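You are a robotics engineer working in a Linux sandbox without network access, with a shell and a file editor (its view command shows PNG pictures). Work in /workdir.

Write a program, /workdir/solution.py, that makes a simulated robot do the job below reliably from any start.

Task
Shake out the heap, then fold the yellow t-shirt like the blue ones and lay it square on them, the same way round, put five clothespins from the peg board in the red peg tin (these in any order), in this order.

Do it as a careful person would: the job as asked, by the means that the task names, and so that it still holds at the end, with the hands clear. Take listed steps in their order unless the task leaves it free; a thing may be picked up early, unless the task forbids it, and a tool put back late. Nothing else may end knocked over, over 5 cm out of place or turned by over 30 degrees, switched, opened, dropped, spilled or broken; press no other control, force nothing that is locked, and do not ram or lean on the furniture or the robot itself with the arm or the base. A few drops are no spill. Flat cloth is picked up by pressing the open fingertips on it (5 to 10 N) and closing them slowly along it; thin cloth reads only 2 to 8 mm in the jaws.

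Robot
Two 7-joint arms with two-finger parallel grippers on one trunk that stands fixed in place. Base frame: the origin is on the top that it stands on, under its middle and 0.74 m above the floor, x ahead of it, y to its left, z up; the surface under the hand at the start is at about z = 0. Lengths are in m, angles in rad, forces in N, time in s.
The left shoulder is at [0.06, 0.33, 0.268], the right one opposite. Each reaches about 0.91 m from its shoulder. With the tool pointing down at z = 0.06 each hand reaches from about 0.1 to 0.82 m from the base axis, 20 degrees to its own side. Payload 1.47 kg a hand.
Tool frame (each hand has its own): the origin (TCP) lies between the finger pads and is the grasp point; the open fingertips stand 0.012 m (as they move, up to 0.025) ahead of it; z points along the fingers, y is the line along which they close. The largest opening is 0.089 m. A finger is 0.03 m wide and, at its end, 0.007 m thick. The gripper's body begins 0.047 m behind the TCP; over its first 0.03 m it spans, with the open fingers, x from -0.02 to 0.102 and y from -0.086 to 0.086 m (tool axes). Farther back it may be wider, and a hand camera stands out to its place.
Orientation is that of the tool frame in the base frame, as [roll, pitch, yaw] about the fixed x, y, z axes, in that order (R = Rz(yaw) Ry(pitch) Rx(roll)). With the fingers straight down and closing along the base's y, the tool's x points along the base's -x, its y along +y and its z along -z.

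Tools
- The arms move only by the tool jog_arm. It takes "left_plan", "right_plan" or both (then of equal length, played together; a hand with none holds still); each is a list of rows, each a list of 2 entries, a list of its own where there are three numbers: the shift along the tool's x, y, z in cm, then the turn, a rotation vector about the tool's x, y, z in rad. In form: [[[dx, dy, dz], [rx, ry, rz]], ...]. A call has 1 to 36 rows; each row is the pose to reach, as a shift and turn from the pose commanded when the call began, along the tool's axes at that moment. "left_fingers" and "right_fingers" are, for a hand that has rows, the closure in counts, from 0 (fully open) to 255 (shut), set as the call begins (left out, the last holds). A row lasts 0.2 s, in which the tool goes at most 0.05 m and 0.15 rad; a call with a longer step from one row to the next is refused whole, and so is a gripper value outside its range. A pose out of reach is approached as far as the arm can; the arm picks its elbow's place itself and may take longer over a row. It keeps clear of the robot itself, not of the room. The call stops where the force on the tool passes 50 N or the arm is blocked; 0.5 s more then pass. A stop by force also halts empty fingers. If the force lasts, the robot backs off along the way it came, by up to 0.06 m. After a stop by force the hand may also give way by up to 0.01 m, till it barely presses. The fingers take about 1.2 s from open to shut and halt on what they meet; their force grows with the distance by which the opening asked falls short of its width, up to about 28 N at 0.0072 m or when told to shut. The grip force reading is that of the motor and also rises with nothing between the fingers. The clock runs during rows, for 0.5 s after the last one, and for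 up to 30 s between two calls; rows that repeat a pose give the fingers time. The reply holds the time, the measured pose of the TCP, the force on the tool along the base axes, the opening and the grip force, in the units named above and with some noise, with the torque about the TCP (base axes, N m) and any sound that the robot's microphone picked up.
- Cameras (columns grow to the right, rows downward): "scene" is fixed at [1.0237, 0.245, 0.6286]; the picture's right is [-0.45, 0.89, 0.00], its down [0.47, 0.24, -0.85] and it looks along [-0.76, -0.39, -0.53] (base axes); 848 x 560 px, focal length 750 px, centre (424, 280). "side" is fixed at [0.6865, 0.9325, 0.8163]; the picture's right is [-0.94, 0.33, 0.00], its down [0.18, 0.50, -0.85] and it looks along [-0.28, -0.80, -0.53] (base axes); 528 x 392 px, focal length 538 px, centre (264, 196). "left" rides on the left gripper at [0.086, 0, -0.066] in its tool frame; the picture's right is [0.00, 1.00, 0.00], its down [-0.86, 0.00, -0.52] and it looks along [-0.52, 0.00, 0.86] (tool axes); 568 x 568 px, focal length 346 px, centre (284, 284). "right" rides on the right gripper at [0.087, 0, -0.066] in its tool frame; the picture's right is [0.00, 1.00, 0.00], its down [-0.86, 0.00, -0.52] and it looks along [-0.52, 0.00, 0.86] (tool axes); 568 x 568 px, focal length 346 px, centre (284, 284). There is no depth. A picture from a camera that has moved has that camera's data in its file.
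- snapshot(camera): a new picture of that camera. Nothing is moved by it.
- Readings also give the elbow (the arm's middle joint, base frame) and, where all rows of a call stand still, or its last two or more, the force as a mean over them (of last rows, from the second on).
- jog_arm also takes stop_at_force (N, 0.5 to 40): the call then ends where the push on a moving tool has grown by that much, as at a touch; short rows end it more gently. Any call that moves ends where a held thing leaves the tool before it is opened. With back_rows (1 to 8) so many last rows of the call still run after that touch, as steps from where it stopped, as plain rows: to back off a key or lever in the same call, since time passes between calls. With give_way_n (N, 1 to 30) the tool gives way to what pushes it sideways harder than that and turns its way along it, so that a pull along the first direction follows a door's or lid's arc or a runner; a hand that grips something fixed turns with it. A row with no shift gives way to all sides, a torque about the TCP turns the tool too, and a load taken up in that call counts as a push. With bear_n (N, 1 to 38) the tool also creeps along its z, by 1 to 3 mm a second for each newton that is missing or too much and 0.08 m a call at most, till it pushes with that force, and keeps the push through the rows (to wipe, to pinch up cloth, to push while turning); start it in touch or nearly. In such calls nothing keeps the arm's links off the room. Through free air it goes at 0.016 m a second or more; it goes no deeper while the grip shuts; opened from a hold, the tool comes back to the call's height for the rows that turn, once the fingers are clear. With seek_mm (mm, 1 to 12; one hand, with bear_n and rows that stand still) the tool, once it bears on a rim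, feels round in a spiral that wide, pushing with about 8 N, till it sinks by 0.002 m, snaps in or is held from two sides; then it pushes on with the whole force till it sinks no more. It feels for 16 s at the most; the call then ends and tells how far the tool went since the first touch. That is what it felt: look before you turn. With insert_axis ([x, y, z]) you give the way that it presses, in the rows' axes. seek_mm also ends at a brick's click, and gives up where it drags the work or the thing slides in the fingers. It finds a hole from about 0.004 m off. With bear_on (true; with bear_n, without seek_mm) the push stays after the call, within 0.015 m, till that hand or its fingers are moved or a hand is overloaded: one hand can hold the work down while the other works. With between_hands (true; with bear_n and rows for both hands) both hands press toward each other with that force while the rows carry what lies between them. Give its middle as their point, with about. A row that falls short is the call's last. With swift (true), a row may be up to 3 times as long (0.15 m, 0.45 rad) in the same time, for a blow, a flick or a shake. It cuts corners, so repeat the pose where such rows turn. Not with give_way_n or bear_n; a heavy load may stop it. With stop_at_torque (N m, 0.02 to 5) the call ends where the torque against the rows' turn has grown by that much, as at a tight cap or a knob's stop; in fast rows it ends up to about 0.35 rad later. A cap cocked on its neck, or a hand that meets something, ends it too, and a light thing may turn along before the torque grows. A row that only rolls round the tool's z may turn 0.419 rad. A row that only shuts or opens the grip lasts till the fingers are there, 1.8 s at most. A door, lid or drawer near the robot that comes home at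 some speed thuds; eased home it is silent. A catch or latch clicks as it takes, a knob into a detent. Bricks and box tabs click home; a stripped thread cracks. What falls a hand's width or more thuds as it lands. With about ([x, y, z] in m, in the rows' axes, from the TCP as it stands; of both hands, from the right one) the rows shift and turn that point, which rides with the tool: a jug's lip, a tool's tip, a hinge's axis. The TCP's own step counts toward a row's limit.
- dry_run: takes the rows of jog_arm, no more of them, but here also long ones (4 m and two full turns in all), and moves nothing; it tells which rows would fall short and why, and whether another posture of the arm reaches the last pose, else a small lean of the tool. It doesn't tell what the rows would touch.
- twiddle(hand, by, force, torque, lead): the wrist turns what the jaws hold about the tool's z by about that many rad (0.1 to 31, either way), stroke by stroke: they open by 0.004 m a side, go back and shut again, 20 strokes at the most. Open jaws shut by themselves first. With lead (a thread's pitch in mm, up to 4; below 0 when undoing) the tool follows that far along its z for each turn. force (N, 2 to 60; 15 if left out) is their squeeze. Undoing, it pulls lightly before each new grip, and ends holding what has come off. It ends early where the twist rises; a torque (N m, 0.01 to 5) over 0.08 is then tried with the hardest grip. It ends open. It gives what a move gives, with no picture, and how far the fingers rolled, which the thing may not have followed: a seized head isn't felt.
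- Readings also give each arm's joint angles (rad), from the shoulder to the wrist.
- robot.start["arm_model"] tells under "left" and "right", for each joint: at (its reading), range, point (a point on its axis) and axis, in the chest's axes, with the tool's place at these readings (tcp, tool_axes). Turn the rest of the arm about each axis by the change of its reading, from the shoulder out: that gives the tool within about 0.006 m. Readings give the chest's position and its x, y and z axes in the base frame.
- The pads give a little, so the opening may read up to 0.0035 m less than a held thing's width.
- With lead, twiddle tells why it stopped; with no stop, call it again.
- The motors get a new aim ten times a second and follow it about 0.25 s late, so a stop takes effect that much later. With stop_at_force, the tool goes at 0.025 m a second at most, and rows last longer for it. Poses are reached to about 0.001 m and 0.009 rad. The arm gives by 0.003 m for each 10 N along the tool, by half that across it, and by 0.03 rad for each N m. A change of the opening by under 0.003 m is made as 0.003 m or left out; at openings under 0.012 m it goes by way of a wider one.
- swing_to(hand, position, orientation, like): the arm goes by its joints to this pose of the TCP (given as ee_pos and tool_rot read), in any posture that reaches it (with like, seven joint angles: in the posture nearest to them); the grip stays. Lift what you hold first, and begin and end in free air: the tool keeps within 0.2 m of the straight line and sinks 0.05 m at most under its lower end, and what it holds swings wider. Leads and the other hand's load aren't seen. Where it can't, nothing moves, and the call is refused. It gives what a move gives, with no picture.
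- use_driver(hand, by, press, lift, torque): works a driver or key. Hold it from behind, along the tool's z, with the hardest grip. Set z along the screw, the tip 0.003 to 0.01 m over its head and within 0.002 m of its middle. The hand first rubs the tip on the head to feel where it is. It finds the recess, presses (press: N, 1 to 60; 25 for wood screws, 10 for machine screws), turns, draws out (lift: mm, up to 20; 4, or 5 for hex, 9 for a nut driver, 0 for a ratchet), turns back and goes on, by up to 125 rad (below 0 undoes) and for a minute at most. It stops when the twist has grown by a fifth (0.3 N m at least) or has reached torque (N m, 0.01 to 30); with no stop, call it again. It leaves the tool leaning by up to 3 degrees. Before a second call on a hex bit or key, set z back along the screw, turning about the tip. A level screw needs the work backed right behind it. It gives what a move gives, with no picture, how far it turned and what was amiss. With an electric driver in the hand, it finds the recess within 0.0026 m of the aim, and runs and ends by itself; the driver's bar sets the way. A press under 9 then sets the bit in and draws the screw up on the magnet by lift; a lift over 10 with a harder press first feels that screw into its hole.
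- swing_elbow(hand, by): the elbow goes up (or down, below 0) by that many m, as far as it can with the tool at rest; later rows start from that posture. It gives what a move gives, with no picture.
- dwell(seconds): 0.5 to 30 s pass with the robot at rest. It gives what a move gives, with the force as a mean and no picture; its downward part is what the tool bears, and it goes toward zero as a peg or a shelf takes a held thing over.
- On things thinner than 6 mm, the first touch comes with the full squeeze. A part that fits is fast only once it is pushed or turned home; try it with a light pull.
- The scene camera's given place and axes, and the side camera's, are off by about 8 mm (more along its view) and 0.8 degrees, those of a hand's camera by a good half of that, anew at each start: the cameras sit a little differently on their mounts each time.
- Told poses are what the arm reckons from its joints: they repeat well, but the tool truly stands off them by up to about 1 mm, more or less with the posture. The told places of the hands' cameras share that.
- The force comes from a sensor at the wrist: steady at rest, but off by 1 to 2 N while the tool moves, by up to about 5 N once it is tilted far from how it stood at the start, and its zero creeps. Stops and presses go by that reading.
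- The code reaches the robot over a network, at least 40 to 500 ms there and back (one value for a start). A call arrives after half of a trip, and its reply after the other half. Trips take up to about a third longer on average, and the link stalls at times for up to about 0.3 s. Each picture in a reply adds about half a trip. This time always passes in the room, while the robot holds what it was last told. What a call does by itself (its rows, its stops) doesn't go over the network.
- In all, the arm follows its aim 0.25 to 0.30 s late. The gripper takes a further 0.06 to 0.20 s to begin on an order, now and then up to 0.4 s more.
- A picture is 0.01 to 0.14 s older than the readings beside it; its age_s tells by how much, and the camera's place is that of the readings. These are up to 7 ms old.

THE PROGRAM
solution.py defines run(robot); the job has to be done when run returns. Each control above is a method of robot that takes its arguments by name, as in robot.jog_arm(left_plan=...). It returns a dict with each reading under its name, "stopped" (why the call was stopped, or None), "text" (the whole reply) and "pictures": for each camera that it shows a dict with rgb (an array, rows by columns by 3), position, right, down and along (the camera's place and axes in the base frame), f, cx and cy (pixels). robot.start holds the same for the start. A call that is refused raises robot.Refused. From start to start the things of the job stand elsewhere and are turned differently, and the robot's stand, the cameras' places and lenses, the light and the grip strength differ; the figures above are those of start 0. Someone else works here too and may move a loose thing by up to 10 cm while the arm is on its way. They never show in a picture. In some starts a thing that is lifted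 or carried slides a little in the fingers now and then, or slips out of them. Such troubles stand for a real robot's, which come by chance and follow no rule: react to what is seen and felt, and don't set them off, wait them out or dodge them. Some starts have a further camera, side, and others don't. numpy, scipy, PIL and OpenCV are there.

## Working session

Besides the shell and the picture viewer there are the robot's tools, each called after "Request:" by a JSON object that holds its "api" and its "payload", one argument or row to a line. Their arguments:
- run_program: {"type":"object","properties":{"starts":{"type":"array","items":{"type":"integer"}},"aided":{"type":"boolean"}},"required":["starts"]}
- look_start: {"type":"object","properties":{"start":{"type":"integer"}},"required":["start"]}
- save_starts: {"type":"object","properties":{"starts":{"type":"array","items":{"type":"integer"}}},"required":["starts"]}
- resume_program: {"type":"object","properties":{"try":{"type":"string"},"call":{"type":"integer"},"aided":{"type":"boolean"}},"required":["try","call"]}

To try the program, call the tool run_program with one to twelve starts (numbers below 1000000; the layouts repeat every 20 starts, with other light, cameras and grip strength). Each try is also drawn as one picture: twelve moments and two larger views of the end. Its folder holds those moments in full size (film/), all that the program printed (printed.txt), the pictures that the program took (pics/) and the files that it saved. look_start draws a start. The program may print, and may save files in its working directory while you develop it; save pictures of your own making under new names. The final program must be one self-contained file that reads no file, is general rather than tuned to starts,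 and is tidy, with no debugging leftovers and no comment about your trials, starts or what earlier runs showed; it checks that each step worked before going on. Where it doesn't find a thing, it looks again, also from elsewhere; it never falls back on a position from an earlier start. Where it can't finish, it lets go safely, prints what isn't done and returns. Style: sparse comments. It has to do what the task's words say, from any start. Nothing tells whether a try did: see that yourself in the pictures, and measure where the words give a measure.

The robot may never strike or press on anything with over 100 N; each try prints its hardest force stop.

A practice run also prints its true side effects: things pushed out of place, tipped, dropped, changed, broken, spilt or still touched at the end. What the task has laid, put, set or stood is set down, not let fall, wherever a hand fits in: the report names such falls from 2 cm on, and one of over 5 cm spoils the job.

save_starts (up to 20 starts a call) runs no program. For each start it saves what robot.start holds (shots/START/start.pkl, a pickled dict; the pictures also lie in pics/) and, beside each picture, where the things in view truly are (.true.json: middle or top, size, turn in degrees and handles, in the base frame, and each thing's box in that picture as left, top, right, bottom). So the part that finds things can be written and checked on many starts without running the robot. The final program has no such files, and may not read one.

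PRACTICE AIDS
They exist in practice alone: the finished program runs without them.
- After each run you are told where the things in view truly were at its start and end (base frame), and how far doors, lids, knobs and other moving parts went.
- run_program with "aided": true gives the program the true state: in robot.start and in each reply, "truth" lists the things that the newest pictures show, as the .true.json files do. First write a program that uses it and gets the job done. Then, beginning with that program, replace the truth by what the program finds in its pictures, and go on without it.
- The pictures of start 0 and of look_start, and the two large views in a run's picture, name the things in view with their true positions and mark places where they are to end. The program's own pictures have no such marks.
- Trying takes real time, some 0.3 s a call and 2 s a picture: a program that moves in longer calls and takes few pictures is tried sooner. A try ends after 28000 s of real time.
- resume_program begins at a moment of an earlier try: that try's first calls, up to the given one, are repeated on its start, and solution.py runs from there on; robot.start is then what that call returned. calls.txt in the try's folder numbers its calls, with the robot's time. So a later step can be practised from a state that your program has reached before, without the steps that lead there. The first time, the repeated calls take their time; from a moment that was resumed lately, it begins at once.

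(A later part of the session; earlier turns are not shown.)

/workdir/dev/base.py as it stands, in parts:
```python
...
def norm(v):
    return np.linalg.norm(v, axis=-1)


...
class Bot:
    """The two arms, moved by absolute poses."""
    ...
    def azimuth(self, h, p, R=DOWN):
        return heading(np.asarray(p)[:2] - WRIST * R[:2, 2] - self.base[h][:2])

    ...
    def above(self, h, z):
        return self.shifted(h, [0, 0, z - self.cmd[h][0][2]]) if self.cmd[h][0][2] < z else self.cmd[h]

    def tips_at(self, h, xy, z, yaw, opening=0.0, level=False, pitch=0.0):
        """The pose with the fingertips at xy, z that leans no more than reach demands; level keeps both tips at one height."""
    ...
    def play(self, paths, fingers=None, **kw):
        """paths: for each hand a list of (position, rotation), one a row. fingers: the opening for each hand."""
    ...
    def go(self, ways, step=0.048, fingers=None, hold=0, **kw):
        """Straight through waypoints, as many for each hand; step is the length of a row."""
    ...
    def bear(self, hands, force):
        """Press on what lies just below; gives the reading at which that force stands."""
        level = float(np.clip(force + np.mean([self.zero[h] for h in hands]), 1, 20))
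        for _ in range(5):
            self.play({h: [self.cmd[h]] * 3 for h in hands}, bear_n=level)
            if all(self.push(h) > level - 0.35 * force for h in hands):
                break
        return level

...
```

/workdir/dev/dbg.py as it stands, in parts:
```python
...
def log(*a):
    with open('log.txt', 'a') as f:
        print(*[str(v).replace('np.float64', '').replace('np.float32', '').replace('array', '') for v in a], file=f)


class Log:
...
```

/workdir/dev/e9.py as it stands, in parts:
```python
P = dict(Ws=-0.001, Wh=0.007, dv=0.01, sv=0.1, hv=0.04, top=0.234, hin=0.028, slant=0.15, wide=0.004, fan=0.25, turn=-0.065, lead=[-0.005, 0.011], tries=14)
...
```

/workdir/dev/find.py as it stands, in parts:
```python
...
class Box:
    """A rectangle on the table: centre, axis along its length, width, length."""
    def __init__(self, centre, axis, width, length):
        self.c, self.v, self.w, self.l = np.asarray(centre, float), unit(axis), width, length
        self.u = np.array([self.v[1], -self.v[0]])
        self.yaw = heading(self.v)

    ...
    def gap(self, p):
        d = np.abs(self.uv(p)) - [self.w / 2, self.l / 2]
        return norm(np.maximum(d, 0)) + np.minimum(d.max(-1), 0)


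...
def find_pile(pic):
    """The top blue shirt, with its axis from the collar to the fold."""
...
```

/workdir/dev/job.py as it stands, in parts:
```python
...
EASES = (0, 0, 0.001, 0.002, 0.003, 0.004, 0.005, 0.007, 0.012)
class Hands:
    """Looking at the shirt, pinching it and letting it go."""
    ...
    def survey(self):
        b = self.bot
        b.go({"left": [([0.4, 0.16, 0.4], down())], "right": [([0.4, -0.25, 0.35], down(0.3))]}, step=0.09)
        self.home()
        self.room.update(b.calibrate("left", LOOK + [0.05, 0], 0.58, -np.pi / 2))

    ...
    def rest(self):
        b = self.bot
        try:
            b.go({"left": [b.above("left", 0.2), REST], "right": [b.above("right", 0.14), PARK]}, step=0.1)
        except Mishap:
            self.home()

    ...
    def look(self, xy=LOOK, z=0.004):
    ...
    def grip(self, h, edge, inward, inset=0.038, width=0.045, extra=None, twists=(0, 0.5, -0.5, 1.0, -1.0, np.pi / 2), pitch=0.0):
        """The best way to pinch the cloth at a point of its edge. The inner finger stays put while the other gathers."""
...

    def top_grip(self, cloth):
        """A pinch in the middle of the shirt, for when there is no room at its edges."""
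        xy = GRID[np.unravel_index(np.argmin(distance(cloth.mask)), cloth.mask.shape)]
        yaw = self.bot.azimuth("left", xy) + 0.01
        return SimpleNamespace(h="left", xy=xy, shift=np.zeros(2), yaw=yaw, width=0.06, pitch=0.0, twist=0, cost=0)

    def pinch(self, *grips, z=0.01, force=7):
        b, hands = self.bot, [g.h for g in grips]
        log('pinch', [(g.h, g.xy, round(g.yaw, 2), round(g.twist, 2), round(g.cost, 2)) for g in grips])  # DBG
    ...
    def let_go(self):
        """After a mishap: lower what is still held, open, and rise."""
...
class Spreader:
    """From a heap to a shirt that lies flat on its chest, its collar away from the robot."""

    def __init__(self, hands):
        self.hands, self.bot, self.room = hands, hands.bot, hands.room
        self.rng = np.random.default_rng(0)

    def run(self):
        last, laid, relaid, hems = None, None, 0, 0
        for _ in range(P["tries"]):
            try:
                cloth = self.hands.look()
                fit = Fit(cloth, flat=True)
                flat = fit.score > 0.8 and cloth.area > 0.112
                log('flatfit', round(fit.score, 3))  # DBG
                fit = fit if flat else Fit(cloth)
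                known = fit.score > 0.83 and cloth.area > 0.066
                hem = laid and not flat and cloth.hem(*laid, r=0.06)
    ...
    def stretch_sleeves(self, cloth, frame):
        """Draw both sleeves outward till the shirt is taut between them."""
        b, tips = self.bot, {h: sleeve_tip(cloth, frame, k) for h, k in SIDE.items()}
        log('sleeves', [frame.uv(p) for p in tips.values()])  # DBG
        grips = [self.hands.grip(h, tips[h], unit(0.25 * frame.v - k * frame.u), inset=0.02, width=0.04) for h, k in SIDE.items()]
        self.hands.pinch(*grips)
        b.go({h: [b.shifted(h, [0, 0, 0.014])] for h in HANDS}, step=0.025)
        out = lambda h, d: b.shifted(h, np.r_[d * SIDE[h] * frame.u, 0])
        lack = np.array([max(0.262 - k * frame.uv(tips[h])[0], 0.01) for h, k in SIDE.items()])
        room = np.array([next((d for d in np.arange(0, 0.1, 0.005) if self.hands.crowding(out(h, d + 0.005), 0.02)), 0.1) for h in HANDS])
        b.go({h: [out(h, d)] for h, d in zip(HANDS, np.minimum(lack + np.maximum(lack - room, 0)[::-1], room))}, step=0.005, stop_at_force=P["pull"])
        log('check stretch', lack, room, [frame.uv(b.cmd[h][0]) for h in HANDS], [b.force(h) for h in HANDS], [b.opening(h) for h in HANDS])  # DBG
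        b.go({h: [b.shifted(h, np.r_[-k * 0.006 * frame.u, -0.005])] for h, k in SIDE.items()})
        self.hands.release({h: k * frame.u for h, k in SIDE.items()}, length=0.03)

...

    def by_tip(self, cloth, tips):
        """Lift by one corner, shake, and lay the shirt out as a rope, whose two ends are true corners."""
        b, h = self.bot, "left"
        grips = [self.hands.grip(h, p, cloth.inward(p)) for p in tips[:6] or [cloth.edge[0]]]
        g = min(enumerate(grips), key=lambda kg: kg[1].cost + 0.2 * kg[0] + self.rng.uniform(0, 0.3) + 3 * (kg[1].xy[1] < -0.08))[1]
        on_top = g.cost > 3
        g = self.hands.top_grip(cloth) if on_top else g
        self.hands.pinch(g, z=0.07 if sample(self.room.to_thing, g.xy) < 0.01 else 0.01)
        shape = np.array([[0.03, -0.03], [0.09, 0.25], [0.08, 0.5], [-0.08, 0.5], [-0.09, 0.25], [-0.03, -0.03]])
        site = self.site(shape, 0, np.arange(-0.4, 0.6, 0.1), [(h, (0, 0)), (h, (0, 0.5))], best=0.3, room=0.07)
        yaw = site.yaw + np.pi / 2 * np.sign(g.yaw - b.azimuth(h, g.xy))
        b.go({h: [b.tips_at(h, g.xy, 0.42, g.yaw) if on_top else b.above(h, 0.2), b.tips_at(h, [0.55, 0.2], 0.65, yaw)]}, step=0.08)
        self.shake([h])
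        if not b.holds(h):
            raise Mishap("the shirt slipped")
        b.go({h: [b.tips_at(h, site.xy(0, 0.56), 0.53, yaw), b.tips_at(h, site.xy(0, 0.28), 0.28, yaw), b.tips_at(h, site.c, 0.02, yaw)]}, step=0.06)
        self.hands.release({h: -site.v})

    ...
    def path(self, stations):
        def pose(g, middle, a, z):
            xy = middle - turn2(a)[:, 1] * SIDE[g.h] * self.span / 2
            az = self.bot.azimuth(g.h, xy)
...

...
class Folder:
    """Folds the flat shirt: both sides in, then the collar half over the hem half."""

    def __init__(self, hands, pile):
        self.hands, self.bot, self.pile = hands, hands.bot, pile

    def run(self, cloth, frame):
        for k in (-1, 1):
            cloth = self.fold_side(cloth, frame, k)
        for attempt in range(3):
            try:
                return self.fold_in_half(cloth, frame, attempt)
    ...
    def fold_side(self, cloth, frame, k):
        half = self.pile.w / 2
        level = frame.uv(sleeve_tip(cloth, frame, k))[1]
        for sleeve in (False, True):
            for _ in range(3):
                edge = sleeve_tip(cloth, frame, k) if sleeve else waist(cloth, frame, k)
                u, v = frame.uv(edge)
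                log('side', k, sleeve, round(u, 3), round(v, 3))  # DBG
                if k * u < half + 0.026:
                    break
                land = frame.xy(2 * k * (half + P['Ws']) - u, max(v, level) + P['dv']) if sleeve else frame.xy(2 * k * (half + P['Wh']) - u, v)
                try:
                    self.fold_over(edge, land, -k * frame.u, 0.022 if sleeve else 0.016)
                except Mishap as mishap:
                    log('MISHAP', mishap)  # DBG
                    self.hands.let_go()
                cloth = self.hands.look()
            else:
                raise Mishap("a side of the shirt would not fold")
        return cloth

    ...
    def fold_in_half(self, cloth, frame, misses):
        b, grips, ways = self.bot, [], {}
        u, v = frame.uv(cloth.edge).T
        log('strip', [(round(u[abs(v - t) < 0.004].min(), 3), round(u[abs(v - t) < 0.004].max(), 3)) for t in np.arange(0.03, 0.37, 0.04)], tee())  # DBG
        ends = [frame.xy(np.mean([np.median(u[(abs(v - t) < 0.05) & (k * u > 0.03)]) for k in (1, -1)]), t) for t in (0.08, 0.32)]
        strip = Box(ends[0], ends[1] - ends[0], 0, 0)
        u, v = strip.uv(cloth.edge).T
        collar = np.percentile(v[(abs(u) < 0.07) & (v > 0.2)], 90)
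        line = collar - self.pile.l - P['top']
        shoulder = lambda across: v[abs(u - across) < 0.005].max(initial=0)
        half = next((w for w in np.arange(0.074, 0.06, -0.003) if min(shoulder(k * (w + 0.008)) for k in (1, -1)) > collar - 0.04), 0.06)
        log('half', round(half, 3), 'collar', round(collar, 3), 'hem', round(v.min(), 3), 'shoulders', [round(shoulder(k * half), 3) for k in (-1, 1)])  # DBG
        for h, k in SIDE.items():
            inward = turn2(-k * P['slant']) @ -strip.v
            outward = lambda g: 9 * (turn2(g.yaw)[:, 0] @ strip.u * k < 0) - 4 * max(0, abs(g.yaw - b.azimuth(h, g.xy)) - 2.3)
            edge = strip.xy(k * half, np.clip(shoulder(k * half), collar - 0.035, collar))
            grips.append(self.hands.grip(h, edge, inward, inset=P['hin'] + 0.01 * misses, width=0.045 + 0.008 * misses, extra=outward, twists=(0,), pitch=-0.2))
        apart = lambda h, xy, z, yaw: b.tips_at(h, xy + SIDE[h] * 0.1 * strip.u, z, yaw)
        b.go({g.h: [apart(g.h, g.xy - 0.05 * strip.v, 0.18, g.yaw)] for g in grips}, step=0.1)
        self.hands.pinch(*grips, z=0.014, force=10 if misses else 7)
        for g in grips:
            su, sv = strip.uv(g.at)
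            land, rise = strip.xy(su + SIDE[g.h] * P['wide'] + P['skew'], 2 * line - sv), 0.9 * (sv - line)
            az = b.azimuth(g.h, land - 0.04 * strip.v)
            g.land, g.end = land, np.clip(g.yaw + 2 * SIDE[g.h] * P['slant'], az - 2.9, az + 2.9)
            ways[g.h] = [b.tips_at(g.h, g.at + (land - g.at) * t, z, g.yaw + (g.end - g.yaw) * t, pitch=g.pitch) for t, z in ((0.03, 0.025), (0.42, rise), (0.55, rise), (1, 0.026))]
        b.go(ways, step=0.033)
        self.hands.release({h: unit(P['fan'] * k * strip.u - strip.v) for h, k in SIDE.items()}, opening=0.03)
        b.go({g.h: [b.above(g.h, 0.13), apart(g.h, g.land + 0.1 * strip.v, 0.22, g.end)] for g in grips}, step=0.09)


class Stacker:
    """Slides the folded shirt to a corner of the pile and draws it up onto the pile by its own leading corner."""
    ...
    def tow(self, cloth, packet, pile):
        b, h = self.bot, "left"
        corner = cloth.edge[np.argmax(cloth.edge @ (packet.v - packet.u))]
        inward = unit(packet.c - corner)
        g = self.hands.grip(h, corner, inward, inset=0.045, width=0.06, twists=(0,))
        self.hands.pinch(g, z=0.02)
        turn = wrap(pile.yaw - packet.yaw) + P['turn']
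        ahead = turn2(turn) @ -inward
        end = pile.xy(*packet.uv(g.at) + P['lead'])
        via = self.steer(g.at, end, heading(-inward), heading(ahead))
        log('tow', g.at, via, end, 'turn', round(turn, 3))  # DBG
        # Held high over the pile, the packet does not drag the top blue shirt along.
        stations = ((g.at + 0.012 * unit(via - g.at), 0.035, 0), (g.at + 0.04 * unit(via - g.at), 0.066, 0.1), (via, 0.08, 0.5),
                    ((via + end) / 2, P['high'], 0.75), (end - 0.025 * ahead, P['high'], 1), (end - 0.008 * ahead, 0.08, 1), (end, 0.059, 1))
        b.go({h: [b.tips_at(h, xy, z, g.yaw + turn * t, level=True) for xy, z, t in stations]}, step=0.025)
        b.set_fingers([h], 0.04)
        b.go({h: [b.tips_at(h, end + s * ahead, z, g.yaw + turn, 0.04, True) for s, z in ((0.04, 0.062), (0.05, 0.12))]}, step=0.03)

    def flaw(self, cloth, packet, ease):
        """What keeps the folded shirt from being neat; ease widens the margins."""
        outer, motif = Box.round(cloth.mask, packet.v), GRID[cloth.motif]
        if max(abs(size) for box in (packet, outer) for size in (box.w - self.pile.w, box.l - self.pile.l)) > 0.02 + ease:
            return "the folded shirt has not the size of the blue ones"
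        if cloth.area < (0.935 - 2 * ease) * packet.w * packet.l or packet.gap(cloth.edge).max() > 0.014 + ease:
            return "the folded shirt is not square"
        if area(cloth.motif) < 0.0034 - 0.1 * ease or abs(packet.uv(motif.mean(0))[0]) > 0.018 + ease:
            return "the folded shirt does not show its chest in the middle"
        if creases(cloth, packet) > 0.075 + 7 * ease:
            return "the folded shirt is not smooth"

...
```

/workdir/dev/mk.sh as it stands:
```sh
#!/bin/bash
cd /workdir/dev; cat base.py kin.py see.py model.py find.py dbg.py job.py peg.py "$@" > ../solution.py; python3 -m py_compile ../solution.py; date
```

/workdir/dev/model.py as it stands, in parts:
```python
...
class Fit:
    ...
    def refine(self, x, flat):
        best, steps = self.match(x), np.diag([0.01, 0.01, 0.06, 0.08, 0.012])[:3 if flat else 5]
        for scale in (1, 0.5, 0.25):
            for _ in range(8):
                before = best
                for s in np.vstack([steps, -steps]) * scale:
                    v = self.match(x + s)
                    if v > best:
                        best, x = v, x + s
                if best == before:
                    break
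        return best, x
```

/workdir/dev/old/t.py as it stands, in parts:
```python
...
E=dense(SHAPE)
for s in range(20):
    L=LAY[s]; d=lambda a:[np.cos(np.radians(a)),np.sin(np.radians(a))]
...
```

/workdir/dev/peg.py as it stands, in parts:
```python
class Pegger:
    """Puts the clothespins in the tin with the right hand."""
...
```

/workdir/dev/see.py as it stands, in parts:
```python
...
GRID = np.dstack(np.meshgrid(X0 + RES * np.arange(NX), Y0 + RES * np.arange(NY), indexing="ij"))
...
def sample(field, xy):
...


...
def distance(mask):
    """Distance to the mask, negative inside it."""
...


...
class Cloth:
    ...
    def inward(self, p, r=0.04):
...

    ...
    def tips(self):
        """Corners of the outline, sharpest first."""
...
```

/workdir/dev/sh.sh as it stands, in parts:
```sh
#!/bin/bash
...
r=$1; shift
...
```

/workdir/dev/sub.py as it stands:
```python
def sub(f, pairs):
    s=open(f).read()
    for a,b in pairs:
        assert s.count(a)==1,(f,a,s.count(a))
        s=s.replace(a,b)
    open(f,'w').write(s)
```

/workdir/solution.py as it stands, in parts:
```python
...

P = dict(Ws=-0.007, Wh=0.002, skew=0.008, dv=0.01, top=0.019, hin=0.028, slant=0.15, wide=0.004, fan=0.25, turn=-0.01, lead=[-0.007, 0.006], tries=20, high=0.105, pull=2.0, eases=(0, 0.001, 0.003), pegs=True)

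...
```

```bash
cd /workdir/dev; ./sh.sh 028 106 | uniq | head -40; ./sh.sh 029 114 | uniq | head -30
```

```text
== 106
 13:None 24:tip 43:ends/up 62:sleev/h 78:None/h 95:None/F/h(l426) 107:stret/F/h(l412)
107 FOLD 0
157 packet size .185 .213 outer .19 .229 fill .958 out .009 motif .0039 [.002 .041] creases .057
169 packet size .186 .217 outer .192 .231 fill .952 out .008 motif .0038 [.002 .042] creases .069
181 packet size .199 .217 outer .207 .228 fill .944 out .009 motif .0041 [-.003  .046] creases .094
181 RESULT off [ .    -.002] turn 1.0 edges [ .009 -.007  .005  .004] blue .0 is not smooth
181 redo is not smooth
 186:None/up 199:tip/up 217:ends/h/up 239:None/h 255:None/F 271:sleev/h 288:None/F/h(l434) 301:None/F/h(l428) 313:stret/F/h(l401)
313 FOLD .002
362 packet size .19 .223 outer .194 .229 fill .942 out .006 motif .0038 [.007 .038] creases .039
375 packet size .191 .222 outer .196 .229 fill .941 out .005 motif .0037 [.007 .04 ] creases .057
387 packet size .196 .228 outer .202 .238 fill .951 out .009 motif .0041 [.004 .043] creases .036
387 RESULT off [ .004 -.006] turn 1.0 edges [ .01  -.006  .002  .016] blue .0 None
== 114
 13:None 24:tip/up 41:ends/h 56:cross/h 70:hem/F/h(l431) 82:stret/F/h(l419)
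82 FOLD 0
132 packet size .194 .218 outer .203 .228 fill .941 out .008 motif .004 [.007 .038] creases .079
132 redo is not smooth
 135:None/up 146:tip 157:tip/up 174:ends 190:sleev/h 206:hem/F/h(l441) 217:stret/F/h(l398) 232:hem/F/h(l437) 243:stret/F/h(l403)
243 FOLD .001
293 packet size .203 .219 outer .208 .236 fill .935 out .011 motif .0039 [.005 .048] creases .045
306 packet size .207 .219 outer .211 .237 fill .937 out .012 motif .0038 [.006 .049] creases .084
318 packet size .21 .214 outer .216 .228 fill .95 out .01 motif .004 [-.005  .055] creases .061
318 RESULT off [ .004 -0.   ] turn .5 edges [ .016 -.005  .01   .003] blue .0 has not the size of the blue ones
318 redo has not the size of the blue ones
 321:None/up
326 MISHAP the pinch caught no cloth
 332:None/up
337 MISHAP the pinch caught no cloth
 341:None/up
346 MISHAP the pinch caught no cloth
 350:None/up
355 MISHAP the pinch caught no cloth
 359:None/up
364 MISHAP stopped in row 1 (left hand): the held thing left the tool; the commanded pose is now the measured one
 368:None/up
373 MISHAP stopped in row 1 (left hand): the held thing left the tool; the commanded pose is now the measured one
 377:None/up
382 MISHAP the pinch caught no cloth
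 386:None/up
391 MISHAP stopped in row 1 (left hand): the held thing left the tool; the commanded pose is now the measured one
 395:None/up
400 MISHAP the pinch caught no cloth
```

```bash
cd /workdir/dev; cp job.py job_v29.py; cp main.py main_v29.py; cat > /tmp/ed.py <<'EOF'
import sys; sys.path.insert(0,'/workdir/dev')
from sub import sub
sub('job.py', [
('''    def top_grip(self, cloth):
        """A pinch in the middle of the shirt, for when there is no room at its edges."""
        xy = GRID[np.unravel_index(np.argmin(distance(cloth.mask)), cloth.mask.shape)]
        yaw = self.bot.azimuth("left", xy) + 0.01
        return SimpleNamespace(h="left", xy=xy, shift=np.zeros(2), yaw=yaw, width=0.06, pitch=0.0, twist=0, cost=0)

''', ''),
('''    def __init__(self, hands):
        self.hands, self.bot, self.room = hands, hands.bot, hands.room
        self.rng = np.random.default_rng(0)
''', '''    def __init__(self, hands, pile):
        self.hands, self.bot, self.room, self.pile = hands, hands.bot, hands.room, pile
        self.rng, self.missed = np.random.default_rng(0), []
'''),
('range(P["tries"])', 'range(20)'),
('P["pull"]', '2'),
('''    def by_tip(self, cloth, tips):
''', '''    def top_grip(self, cloth):
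        """A pinch in the middle of the shirt, for when there is no room at its edges."""
        xy = GRID[np.unravel_index(np.argmin(distance(cloth.mask)), cloth.mask.shape)] + self.rng.uniform(-0.015, 0.015, 2)
        yaw = self.bot.azimuth("left", xy) + self.rng.uniform(-0.8, 0.8)
        return SimpleNamespace(h="left", xy=xy, shift=np.zeros(2), yaw=yaw, width=0.06, pitch=0.0, twist=0, cost=0)

    def by_tip(self, cloth, tips):
'''),
('''        grips = [self.hands.grip(h, p, cloth.inward(p)) for p in tips[:6] or [cloth.edge[0]]]
        g = min(enumerate(grips), key=lambda kg: kg[1].cost + 0.2 * kg[0] + self.rng.uniform(0, 0.3) + 3 * (kg[1].xy[1] < -0.08))[1]
        on_top = g.cost > 3
        g = self.hands.top_grip(cloth) if on_top else g
        self.hands.pinch(g, z=0.07 if sample(self.room.to_thing, g.xy) < 0.01 else 0.01)
''', '''        tips = [p for p in tips if self.pile.gap(p) > 0.07 and all(norm(p - q) > 0.04 for q in self.missed)]
        grips = [g for g in (self.hands.grip(h, p, cloth.inward(p)) for p in tips[:6]) if g.cost < 3]
        rank = lambda k: grips[k].cost + 0.2 * k + self.rng.uniform(0, 0.3) + 3 * (grips[k].xy[1] < -0.08)
        g = grips[min(range(len(grips)), key=rank)] if grips else self.top_grip(cloth)
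        self.missed.append(g.xy)
        self.hands.pinch(g, z=0.07 if min(sample(self.room.to_thing, g.xy), self.pile.gap(g.xy) - 0.02) < 0.01 else 0.01)
        self.missed = []
'''),
('b.go({h: [b.tips_at(h, g.xy, 0.42, g.yaw) if on_top else b.above(h, 0.2), b.tips_at', 'b.go({h: [b.above(h, 0.2) if grips else b.tips_at(h, g.xy, 0.42, g.yaw), b.tips_at'),
("frame.xy(2 * k * (half + P['Ws']) - u, max(v, level) + P['dv']) if sleeve else frame.xy(2 * k * (half + P['Wh']) - u, v)", "frame.xy(2 * k * (half - 0.007) - u, max(v, level) + 0.01) if sleeve else frame.xy(2 * k * (half + 0.002) - u, v)"),
("- P['top']", "- 0.019"),
("-k * P['slant']", "-k * self.SLANT"),
("P['hin'] + 0.01", "0.028 + 0.01"),
("SIDE[g.h] * P['wide'] + P['skew']", "SIDE[g.h] * 0.004 + 0.008"),
("* P['slant']", "* self.SLANT"),
("P['fan']", "0.25"),
("+ P['turn']", "- 0.01"),
("P['lead']", "[-0.007, 0.006]"),
("((via + end) / 2, P['high'], 0.75), (end - 0.025 * ahead, P['high'], 1)", "((via + end) / 2, 0.105, 0.75), (end - 0.025 * ahead, 0.105, 1)"),
('''then the collar half over the hem half."""
''', '''then the collar half over the hem half."""
    SLANT = 0.15
'''),
("> 0.075 + 7 * ease", "> 0.082 + 7 * ease"),
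("for size in (box.w - self.pile.w, box.l - self.pile.l)) > 0.02 + ease", "for size in (box.w - self.pile.w, box.l - self.pile.l)) > 0.021 + ease"),
])
sub('base.py', [("        for _ in range(5):\n            self.play({h: [self.cmd[h]] * 3", "        for _ in range(8):\n            self.play({h: [self.cmd[h]] * 3")])
EOF
python3 /tmp/ed.py; cat > main.py <<'EOF'


def do_shirt(hands):
    """Spread, fold and stack the shirt; start over, with wider margins each time, while the result is not neat."""
    stacker = Stacker(hands)
    hands.survey()
    stacker.find_pile()
    for ease in EASES:
        try:
            cloth, frame = Spreader(hands, stacker.pile).run()
            log('FOLD', ease)  # DBG
            Folder(hands, stacker.pile).run(cloth, frame)
            return stacker.run(frame, ease)
        except Mishap as mishap:
            log('redo', mishap)  # DBG
            trouble = mishap
            hands.let_go()
    raise trouble


def run(robot):
    robot = Log(robot)  # DBG
    bot = Bot(robot)
    hands, left_to_do = Hands(bot), "the yellow shirt is not folded and stacked, and the clothespins are not in the tin"
    try:
        do_shirt(hands)
        left_to_do = "not all five clothespins are in the tin"
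        Pegger(bot).run()
        print("Done.")
    except Mishap as mishap:
        print(f"Not done: {left_to_do} ({mishap}).")
        hands.let_go()
    hands.rest()
EOF
grep -n "P\[" job.py peg.py base.py find.py see.py model.py; cat peg.py; cat t.py e9.py | head -50
```

```text
class Pegger:
    """Puts the clothespins in the tin with the right hand."""
    PLACES = ((0.58, -0.24), (0.58, -0.06), (0.36, -0.06), (0.38, -0.3), (0.58, -0.38), (0.22, -0.06), (0.42, 0.14))
    # Across the tin, turn, height: three side by side, then two on top of them.
    SLOTS = ((-0.015, 0, 0.001), (0.015, 0, 0.001), (0, 0, 0.014), (-0.015, 0.4, 0.017), (0.015, 0.4, 0.017))

    def __init__(self, bot):
        self.bot, self.tin, self.held = bot, None, None
        self.placed = self.misses = 0

    def run(self):
        b, pegs, peg = self.bot, [], None
        b.go({"left": [b.above("left", 0.2), REST]}, step=0.1)
        b.calibrate("right", self.PLACES[0], 0.36, np.pi / 2)
        for _ in range(18):
            try:
                self.find_tin()
                pegs = pegs or self.find_pegs([peg.c] if self.misses and peg else [])
                if not pegs:
                    break
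                peg = pegs.pop(self.misses // 2 % len(pegs))
                self.put(self.pick(peg))
                self.placed, self.misses = self.placed + 1, 0
            except Mishap as mishap:
                log('MISHAP', mishap)  # DBG
                pegs, self.misses = [], self.misses + 1
                self.recover()
        else:
            raise Mishap("a clothespin could not be put in the tin")
        if self.placed < len(self.SLOTS):
            raise Mishap(f"only {self.placed} clothespins were put in the tin, and no more were found")

    def find_tin(self):
        places = ([self.tin.c] if self.tin else []) + list(self.PLACES[2:] + self.PLACES[:2])
        for _ in range(10):
            xy = places.pop(0)
            pic = self.bot.view("right", xy, 0.36)
            tin, mask = find_tin(pic), tin_mask(pic)[0]
            if tin and norm(tin.c - xy) < 0.035:
                log('peg tin', tin.c, round(np.degrees(tin.yaw), 1), round(tin.w, 3), round(tin.l, 3), true('red peg tin'))  # DBG
                self.tin = tin
                return
            places = ([GRID[mask].mean(0)] if mask.any() else []) + places + [xy]
        raise Mishap("the tin was not found")

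    def find_pegs(self, first):
        for xy in first + list(self.PLACES[:1 if self.placed >= len(self.SLOTS) else None]):
            pegs = [peg for peg in find_pegs(self.bot.view("right", xy, 0.38)) if self.tin.gap(peg.c) > 0]
            log('peg seen', [(p.c, round(np.degrees(p.yaw)), round(p.score, 2), p.floor) for p in pegs])  # DBG
            if pegs:
                return sorted(pegs, key=lambda peg: norm(peg.c - self.tin.c))
        return []

    def pose(self, xy, z, yaw):
        az = self.bot.azimuth("right", xy)
        return self.bot.tips_at("right", xy, z, az + wrap(2 * (yaw - az)) / 2, PEG, True)

    def lower(self, xy, z, yaw):
        """Go down gently; gives the height at which the fingertips came to rest."""
        b = self.bot
        goal = self.pose(xy, z, yaw)
        b.go({"right": [goal]}, step=0.005, stop_at_force=5)
        return z + b.pose("right")[0][2] - goal[0][2]

    def pick(self, peg):
        """Take a clothespin across its middle, or after a miss nearer an end; gives how far from the middle."""
        b, h = self.bot, "right"
        b.go({h: [b.above(h, 0.13), self.pose(peg.c, 0.12, peg.yaw)]}, step=0.1, fingers={h: WIDE}, hold=1)
        peg = match_peg(b.snap(h), peg)
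        if not peg:
            raise Mishap("the clothespin is gone from its place")
        log('peg pick', peg.c, round(np.degrees(peg.yaw)), round(peg.score, 2), peg.floor, true('clothespin', peg.c))  # DBG
        along = (0, 0, 0.018, -0.018)[self.misses % 4]
        xy = peg.c + along * unit(b.cmd[h][1][:2, 0])
        b.go({h: [self.pose(xy, z, peg.yaw) for z in (0.07, peg.floor + 0.022)]}, step=0.025, fingers={h: 0.028 if self.misses > 1 else 0.036})
        if self.lower(xy, peg.floor + 0.003, peg.yaw) > peg.floor + 0.012:
            raise Mishap("a finger met something beside the clothespin")
        b.set_fingers([h], 0)
        if not 0.008 < b.opening(h) < 0.021:
            raise Mishap("the grip missed the clothespin")
        self.held = peg
        b.go({h: [self.pose(xy, 0.085, peg.yaw)]}, step=0.025)
        return along

    def put(self, along):
        b, h = self.bot, "right"
        across, turn, height = self.SLOTS[min(self.placed, len(self.SLOTS) - 1)]
        for _ in range(4):
            yaw = self.tin.yaw % np.pi + turn
            xy = self.tin.c + across * turn2(yaw)[:, 1]
            xy = xy + along * unit(self.pose(xy, 0, yaw)[1][:2, 0])
            b.go({h: [self.pose(xy, z, yaw) for z in (0.085, TIN_TOP + 0.015)]}, hold=1)
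            if tin_lies_at(b.snap(h), self.tin) and self.lower(xy, TIN_FLOOR + height + 0.003, yaw) < TIN_TOP - 0.006:
                break
            self.find_tin()
        else:
            raise Mishap("the clothespin would not go into the tin")
        log('peg put', self.placed, b.cmd[h][0], 'opening', b.opening(h))  # DBG
        if b.opening(h) < 0.008:
            raise Mishap("the clothespin slipped")
        self.let_go()

    def let_go(self):
        b, h = self.bot, "right"
        b.set_fingers([h], max(b.opening(h), PEG) + 0.009)
        b.go({h: [b.above(h, 0.12)]}, step=0.025)
        self.held = None

    def recover(self):
        """After a mishap: put back what is still held, open, and rise."""
        b, h, peg = self.bot, "right", self.held
        if peg and b.opening(h) > 0.008:
            b.go({h: [b.above(h, 0.11)] + [self.pose(peg.c, z, peg.yaw) for z in (0.085, 0.03)]})
            self.lower(peg.c, peg.floor + 0.003, peg.yaw)
        self.let_go()
exec(open('/workdir/dev/lib.py').read())
rows=[]
for s in (1,2,3,4,5,6):
    ims=[]
    for f in pics(f'015_start{s}','scene')[:4]:
        p=load(f); c=project(p,[0.45,0.17,0.33]).astype(int)
        ims.append(label(p['rgb'][max(0,c[1]-230):c[1]+260,max(0,c[0]-260):c[0]+260],f'{s} '+os.path.basename(f)[:3]))
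    rows.append(ims)
tile([rows[0]+rows[1],rows[2]+rows[3],rows[4]+rows[5]])


P = dict(Ws=-0.001, Wh=0.007, dv=0.01, sv=0.1, hv=0.04, top=0.234, hin=0.028, slant=0.15, wide=0.004, fan=0.25, turn=-0.065, lead=[-0.005, 0.011], tries=14)


def blues():
    return [(t['centre'], t['yaw']) for t in Log.me.truth if 'blue' in t['name']]


def watch(b):
    b.snap('right')
    log('check', b.cmd['left'][0], b.force('left'), blues())


def setup(robot):
    b = Bot(robot)
    hands = Hands(b)
    st = Stacker(hands)
    hands.room.update(b.calibrate("left", LOOK + [0.05, 0.1], 0.58, -np.pi / 2))
    pile = st.find_pile()
    log('check', blues())
    cloth, packet = st.packet(pile.xy(0.22, -0.2), pile.v)
    b.go({'right': [(np.array([0.5, -0.1, 0.3]), down(1.0, 0.6)), (np.array([0.66, 0.1, 0.2]), down(1.75, 1.4))]}, step=0.1)
    return b, hands, st, pile, cloth, packet


def result(st, pile):
    cloth, packet = st.packet(pile.c, pile.v, PILE_TOP + 0.015)
    u, v = pile.uv(cloth.edge).T
    log('RESULT off', pile.uv(packet.c), 'turn', round(np.degrees(wrap(packet.yaw - pile.yaw)), 1), 'edges', np.array([-u.min() - pile.w / 2, u.max() - pile.w / 2, -v.min() - pile.l / 2, v.max() - pile.l / 2]), st.flaw(cloth, packet, 0), blues())
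```

```bash
cd /workdir/dev; grep -m2 "^pile" ../runs/029_start112/log.txt; grep "^pile" ../runs/029_start112/log.txt | tail -1; cat > e10.py <<'EOF'


def run(robot):
    robot = Log(robot)
    bot = Bot(robot)
    hands = Hands(bot)
    hands.survey()
    pile = Box([0.523, 0.494], [1, 0], 0.19, 0.229)
    s = Spreader(hands, pile)
    cloth = hands.look()
    s.by_tip(cloth, cloth.tips())
    hands.look()
    Stacker(hands).find_pile()
    hands.rest()
EOF
./mk.sh e10.py
```

```text
pile [0.524 0.506] -0.0 0.187 0.229
pile [0.524 0.506] -0.0 0.187 0.229
pile [0.524 0.505] -0.0 0.189 0.229
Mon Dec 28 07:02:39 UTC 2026
```

Request:
{"api": "resume_program", "payload": {
  "try": "029_start112",
  "call": 172
}}

```text
start 112: the program ran to its end; ended at 346 s after 26 calls; force stops 0; side effects: none; picture: runs/030_start112/film.png
truly, at the start (base frame, m): yellow t-shirt middle [0.549, 0.137, 0.032], its own corners (two of the hem, then the upper outer ends) [[0.545, 0.216, 0.001], [0.553, 0.144, 0.001], [0.451, 0.088, 0.001], [0.626, 0.192, 0.001]], the middle of its top edge [0.526, 0.052, 0.006], 21% lying open; clothespin middle [0.646, -0.127, 0.016], turned 166.0 degrees; peg tin top [0.348, -0.125, 0.004], turned 94.0 degrees; clothespin middle [0.632, -0.172, 0.016], turned -8.0 degrees; clothespin middle [0.612, -0.312, 0.016], turned -6.0 degrees; clothespin middle [0.613, -0.264, 0.016], turned -13.0 degrees; clothespin middle [0.628, -0.219, 0.016], turned 171.0 degrees; washing tub middle [0.368, -0.312, 0.035], turned -1.0 degrees; red peg tin middle [0.348, -0.125, 0.025], turned 94.0 degrees; peg board middle [0.626, -0.219, 0.004], turned -10.0 degrees
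truly, at the end (base frame, m): yellow t-shirt middle [0.318, 0.121, 0.017], its own corners (two of the hem, then the upper outer ends) [[0.479, 0.133, 0.002], [0.495, 0.13, 0.022], [0.287, 0.132, 0.027], [0.395, 0.15, 0.001]], the middle of its top edge [0.255, 0.217, 0.009], 30% lying open; clothespin middle [0.646, -0.127, 0.016], turned 166.0 degrees; peg tin top [0.348, -0.125, 0.004], turned 94.0 degrees; clothespin middle [0.632, -0.172, 0.016], turned -8.0 degrees; clothespin middle [0.612, -0.312, 0.016], turned -6.0 degrees; clothespin middle [0.613, -0.264, 0.016], turned -13.0 degrees; clothespin middle [0.628, -0.219, 0.016], turned 171.0 degrees; washing tub middle [0.368, -0.312, 0.035], turned -1.0 degrees; red peg tin middle [0.348, -0.125, 0.025], turned 94.0 degrees; peg board middle [0.626, -0.219, 0.004], turned -10.0 degrees; folded blue t-shirt middle [0.521, 0.505, 0.031], turned 91.0 degrees; folded blue t-shirt middle [0.521, 0.514, 0.01], turned 88.0 degrees
```

```bash
cd /workdir/dev; ./mk.sh main.py; python3 -m pyflakes ../solution.py 2>/dev/null | head
```

```text
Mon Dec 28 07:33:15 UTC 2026
```

Request:
{"api": "run_program", "payload": {
  "starts": [117,118,119,120,122]
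}}

```text
start 117: the program ran to its end; ended at 1146 s after 622 calls; force stops 0; side effects: none; picture: runs/031_start117/film.png
truly, at the start (base frame, m): yellow t-shirt middle [0.531, 0.143, 0.032], its own corners (two of the hem, then the upper outer ends) [[0.535, 0.064, 0.001], [0.527, 0.136, 0.001], [0.629, 0.192, 0.001], [0.454, 0.088, 0.001]], the middle of its top edge [0.554, 0.227, 0.006], 20% lying open; clothespin middle [0.637, -0.313, 0.016], turned 167.0 degrees; peg tin top [0.381, -0.133, 0.004], turned 69.0 degrees; clothespin middle [0.619, -0.357, 0.016], turned -19.0 degrees; clothespin middle [0.663, -0.223, 0.016], turned 162.0 degrees; clothespin middle [0.645, -0.267, 0.016], turned -14.0 degrees; clothespin middle [0.668, -0.176, 0.016], turned 169.0 degrees; red peg tin middle [0.381, -0.133, 0.025], turned 69.0 degrees; washing tub middle [0.349, -0.328, 0.035], turned 0.0 degrees
truly, at the end (base frame, m): yellow t-shirt middle [0.504, 0.487, 0.054], its own corners (two of the hem, then the upper outer ends) [[0.455, 0.446, 0.058], [0.449, 0.52, 0.058], [0.466, 0.515, 0.057], [0.517, 0.406, 0.053]], the middle of its top edge [0.397, 0.432, 0.043], 30% lying open; clothespin middle [0.399, -0.141, 0.012], turned -110.0 degrees; peg tin top [0.381, -0.133, 0.004], turned 69.0 degrees; clothespin middle [0.365, -0.128, 0.012], turned -110.0 degrees; clothespin middle [0.38, -0.136, 0.012], turned 70.0 degrees; clothespin middle [0.399, -0.129, 0.028], turned -87.0 degrees; clothespin middle [0.364, -0.133, 0.028], turned 93.0 degrees; washing tub middle [0.349, -0.328, 0.035], turned 0.0 degrees; red peg tin middle [0.381, -0.133, 0.025], turned 69.0 degrees; peg board middle [0.647, -0.267, 0.004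], turned 165.0 degrees; folded blue t-shirt middle [0.493, 0.474, 0.031], turned 118.0 degrees; folded blue t-shirt middle [0.491, 0.485, 0.01], turned 116.0 degrees
Done.

start 118: the program ran to its end; ended at 586 s after 308 calls; force stops 0; side effects: none; picture: runs/031_start118/film.png
truly, at the start (base frame, m): yellow t-shirt middle [0.553, 0.141, 0.035], its own corners (two of the hem, then the upper outer ends) [[0.597, 0.133, 0.001], [0.547, 0.113, 0.002], [0.437, 0.13, 0.001], [0.593, 0.198, 0.001]], the middle of its top edge [0.523, 0.14, 0.057], 18% lying open; clothespin middle [0.614, -0.288, 0.016], turned 168.0 degrees; peg tin top [0.376, -0.098, 0.004], turned 97.0 degrees; clothespin middle [0.595, -0.379, 0.016], turned -9.0 degrees; clothespin middle [0.621, -0.241, 0.016], turned -11.0 degrees; clothespin middle [0.637, -0.196, 0.016], turned 163.0 degrees; clothespin middle [0.598, -0.332, 0.016], turned -16.0 degrees; red peg tin middle [0.376, -0.098, 0.025], turned 97.0 degrees; washing tub middle [0.363, -0.323, 0.035], turned 2.0 degrees
truly, at the end (base frame, m): yellow t-shirt middle [0.506, 0.546, 0.054], its own corners (two of the hem, then the upper outer ends) [[0.427, 0.512, 0.051], [0.441, 0.577, 0.053], [0.492, 0.521, 0.049], [0.53, 0.45, 0.057]], the middle of its top edge [0.39, 0.535, 0.043], 29% lying open; clothespin middle [0.399, -0.094, 0.012], turned -83.0 degrees; peg tin top [0.376, -0.098, 0.004], turned 97.0 degrees; clothespin middle [0.359, -0.101, 0.012], turned 97.0 degrees; clothespin middle [0.378, -0.098, 0.015], turned -83.0 degrees; clothespin middle [0.394, -0.09, 0.031], turned 117.0 degrees; clothespin middle [0.364, -0.107, 0.031], turned 119.0 degrees; washing tub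 middle [0.363, -0.323, 0.035], turned 2.0 degrees; peg board middle [0.612, -0.287, 0.004], turned -13.0 degrees; red peg tin middle [0.376, -0.098, 0.025], turned 97.0 degrees; folded blue t-shirt middle [0.493, 0.557, 0.031], turned 90.0 degrees; folded blue t-shirt middle [0.492, 0.564, 0.01], turned 87.0 degrees
Done.

start 119: the program ran to its end; ended at 1358 s after 715 calls; force stops 0; side effects: none; picture: runs/031_start119/film.png
truly, at the start (base frame, m): yellow t-shirt middle [0.531, 0.143, 0.032], its own corners (two of the hem, then the upper outer ends) [[0.535, 0.064, 0.001], [0.527, 0.136, 0.001], [0.629, 0.192, 0.001], [0.454, 0.088, 0.001]], the middle of its top edge [0.554, 0.227, 0.006], 20% lying open; clothespin middle [0.652, -0.236, 0.016], turned 5.0 degrees; peg tin top [0.334, -0.109, 0.004], turned 117.0 degrees; clothespin middle [0.656, -0.33, 0.016], turned 0.0 degrees; clothespin middle [0.644, -0.142, 0.016], turned -172.0 degrees; clothespin middle [0.655, -0.188, 0.016], turned -179.0 degrees; clothespin middle [0.659, -0.282, 0.016], turned -174.0 degrees; washing tub middle [0.356, -0.317, 0.035], turned -2.0 degrees; red peg tin middle [0.334, -0.109, 0.025], turned 117.0 degrees
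truly, at the end (base frame, m): yellow t-shirt middle [0.591, 0.503, 0.053], its own corners (two of the hem, then the upper outer ends) [[0.514, 0.49, 0.056], [0.535, 0.539, 0.05], [0.544, 0.471, 0.064], [0.559, 0.418, 0.049]], the middle of its top edge [0.484, 0.553, 0.043], 30% lying open; clothespin middle [0.355, -0.099, 0.012], turned -65.0 degrees; peg tin top [0.334, -0.109, 0.004], turned 117.0 degrees; clothespin middle [0.319, -0.116, 0.012], turned -64.0 degrees; clothespin middle [0.341, -0.109, 0.012], turned 116.0 degrees; clothespin middle [0.348, -0.094, 0.028], turned 140.0 degrees; clothespin middle [0.323, -0.118, 0.028], turned -40.0 degrees; washing tub middle [0.356, -0.317, 0.035], turned -2.0 degrees; red peg tin middle [0.334, -0.109, 0.025], turned 117.0 degrees; peg board middle [0.654, -0.236, 0.004], turned -176.0 degrees; folded blue t-shirt middle [0.582, 0.519, 0.031], turned 71.0 degrees
Done.

start 120: the program ran to its end; ended at 1757 s after 828 calls; force stops 0; side effects: peg tin was pushed out of place; picture: runs/031_start120/film.png
truly, at the start (base frame, m): yellow t-shirt middle [0.427, 0.139, 0.035], its own corners (two of the hem, then the upper outer ends) [[0.383, 0.147, 0.001], [0.433, 0.167, 0.002], [0.543, 0.149, 0.001], [0.387, 0.082, 0.001]], the middle of its top edge [0.457, 0.14, 0.057], 18% lying open; clothespin middle [0.554, -0.382, 0.016], turned 0.0 degrees; peg tin top [0.247, -0.099, 0.004], turned 90.0 degrees; clothespin middle [0.556, -0.335, 0.016], turned -174.0 degrees; clothespin middle [0.541, -0.195, 0.016], turned -172.0 degrees; clothespin middle [0.549, -0.288, 0.016], turned 5.0 degrees; clothespin middle [0.551, -0.241, 0.016], turned -179.0 degrees; washing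 tub middle [0.304, -0.313, 0.035], turned -1.0 degrees; red peg tin middle [0.247, -0.099, 0.025], turned 90.0 degrees; peg board middle [0.551, -0.288, 0.004], turned -176.0 degrees
truly, at the end (base frame, m): yellow t-shirt middle [0.48, 0.536, 0.055], its own corners (two of the hem, then the upper outer ends) [[0.412, 0.521, 0.048], [0.433, 0.582, 0.049], [0.43, 0.483, 0.068], [0.433, 0.465, 0.051]], the middle of its top edge [0.363, 0.559, 0.043], 29% lying open; clothespin middle [0.21, -0.131, 0.012], turned -93.0 degrees; peg tin top [0.191, -0.131, 0.004], turned 92.0 degrees; clothespin middle [0.168, -0.13, 0.012], turned -85.0 degrees; clothespin middle [0.188, -0.13, 0.019], turned 92.0 degrees; clothespin middle [0.205, -0.125, 0.032], turned -65.0 degrees; clothespin middle [0.159, -0.14, 0.028], turned 104.0 degrees; washing tub middle [0.304, -0.313, 0.035], turned -1.0 degrees; peg board middle [0.551, -0.288, 0.004], turned -176.0 degrees; folded blue t-shirt middle [0.475, 0.533, 0.031], turned 95.0 degrees; folded blue t-shirt middle [0.472, 0.538, 0.01], turned 92.0 degrees; red peg tin middle [0.191, -0.131, 0.025], turned 92.0 degrees
Done.

start 122: the program ran to its end; ended at 1436 s after 743 calls; force stops 0; side effects: none; picture: runs/031_start122/film.png
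truly, at the start (base frame, m): yellow t-shirt middle [0.531, 0.143, 0.032], its own corners (two of the hem, then the upper outer ends) [[0.535, 0.064, 0.001], [0.527, 0.136, 0.001], [0.629, 0.192, 0.001], [0.454, 0.088, 0.001]], the middle of its top edge [0.554, 0.227, 0.006], 20% lying open; clothespin middle [0.601, -0.207, 0.016], turned -20.0 degrees; peg tin top [0.361, -0.105, 0.004], turned 80.0 degrees; clothespin middle [0.594, -0.254, 0.016], turned -13.0 degrees; clothespin middle [0.62, -0.164, 0.016], turned 164.0 degrees; clothespin middle [0.63, -0.117, 0.016], turned -15.0 degrees; clothespin middle [0.649, -0.074, 0.016], turned 159.0 degrees; washing tub middle [0.316, -0.322, 0.035], turned -2.0 degrees; red peg tin middle [0.361, -0.105, 0.025], turned 80.0 degrees; peg board middle [0.618, -0.163, 0.004], turned -17.0 degrees
truly, at the end (base frame, m): yellow t-shirt middle [0.55, 0.5, 0.053], its own corners (two of the hem, then the upper outer ends) [[0.482, 0.432, 0.051], [0.446, 0.516, 0.05], [0.528, 0.551, 0.047], [0.622, 0.437, 0.052]], the middle of its top edge [0.444, 0.443, 0.043], 30% lying open; clothespin middle [0.383, -0.105, 0.012], turned 81.0 degrees; peg tin top [0.361, -0.105, 0.004], turned 80.0 degrees; clothespin middle [0.344, -0.099, 0.012], turned -100.0 degrees; clothespin middle [0.367, -0.104, 0.012], turned 81.0 degrees; clothespin middle [0.381, -0.099, 0.028], turned 105.0 degrees; clothespin middle [0.347, -0.105, 0.028], turned -77.0 degrees; washing tub middle [0.316, -0.322, 0.035], turned -2.0 degrees; red peg tin middle [0.361, -0.105, 0.025], turned 80.0 degrees; peg board middle [0.618, -0.163, 0.004], turned -17.0 degrees; folded blue t-shirt middle [0.534, 0.5, 0.031], turned 116.0 degrees; folded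 blue t-shirt middle [0.532, 0.51, 0.01], turned 113.0 degrees
Done.
```

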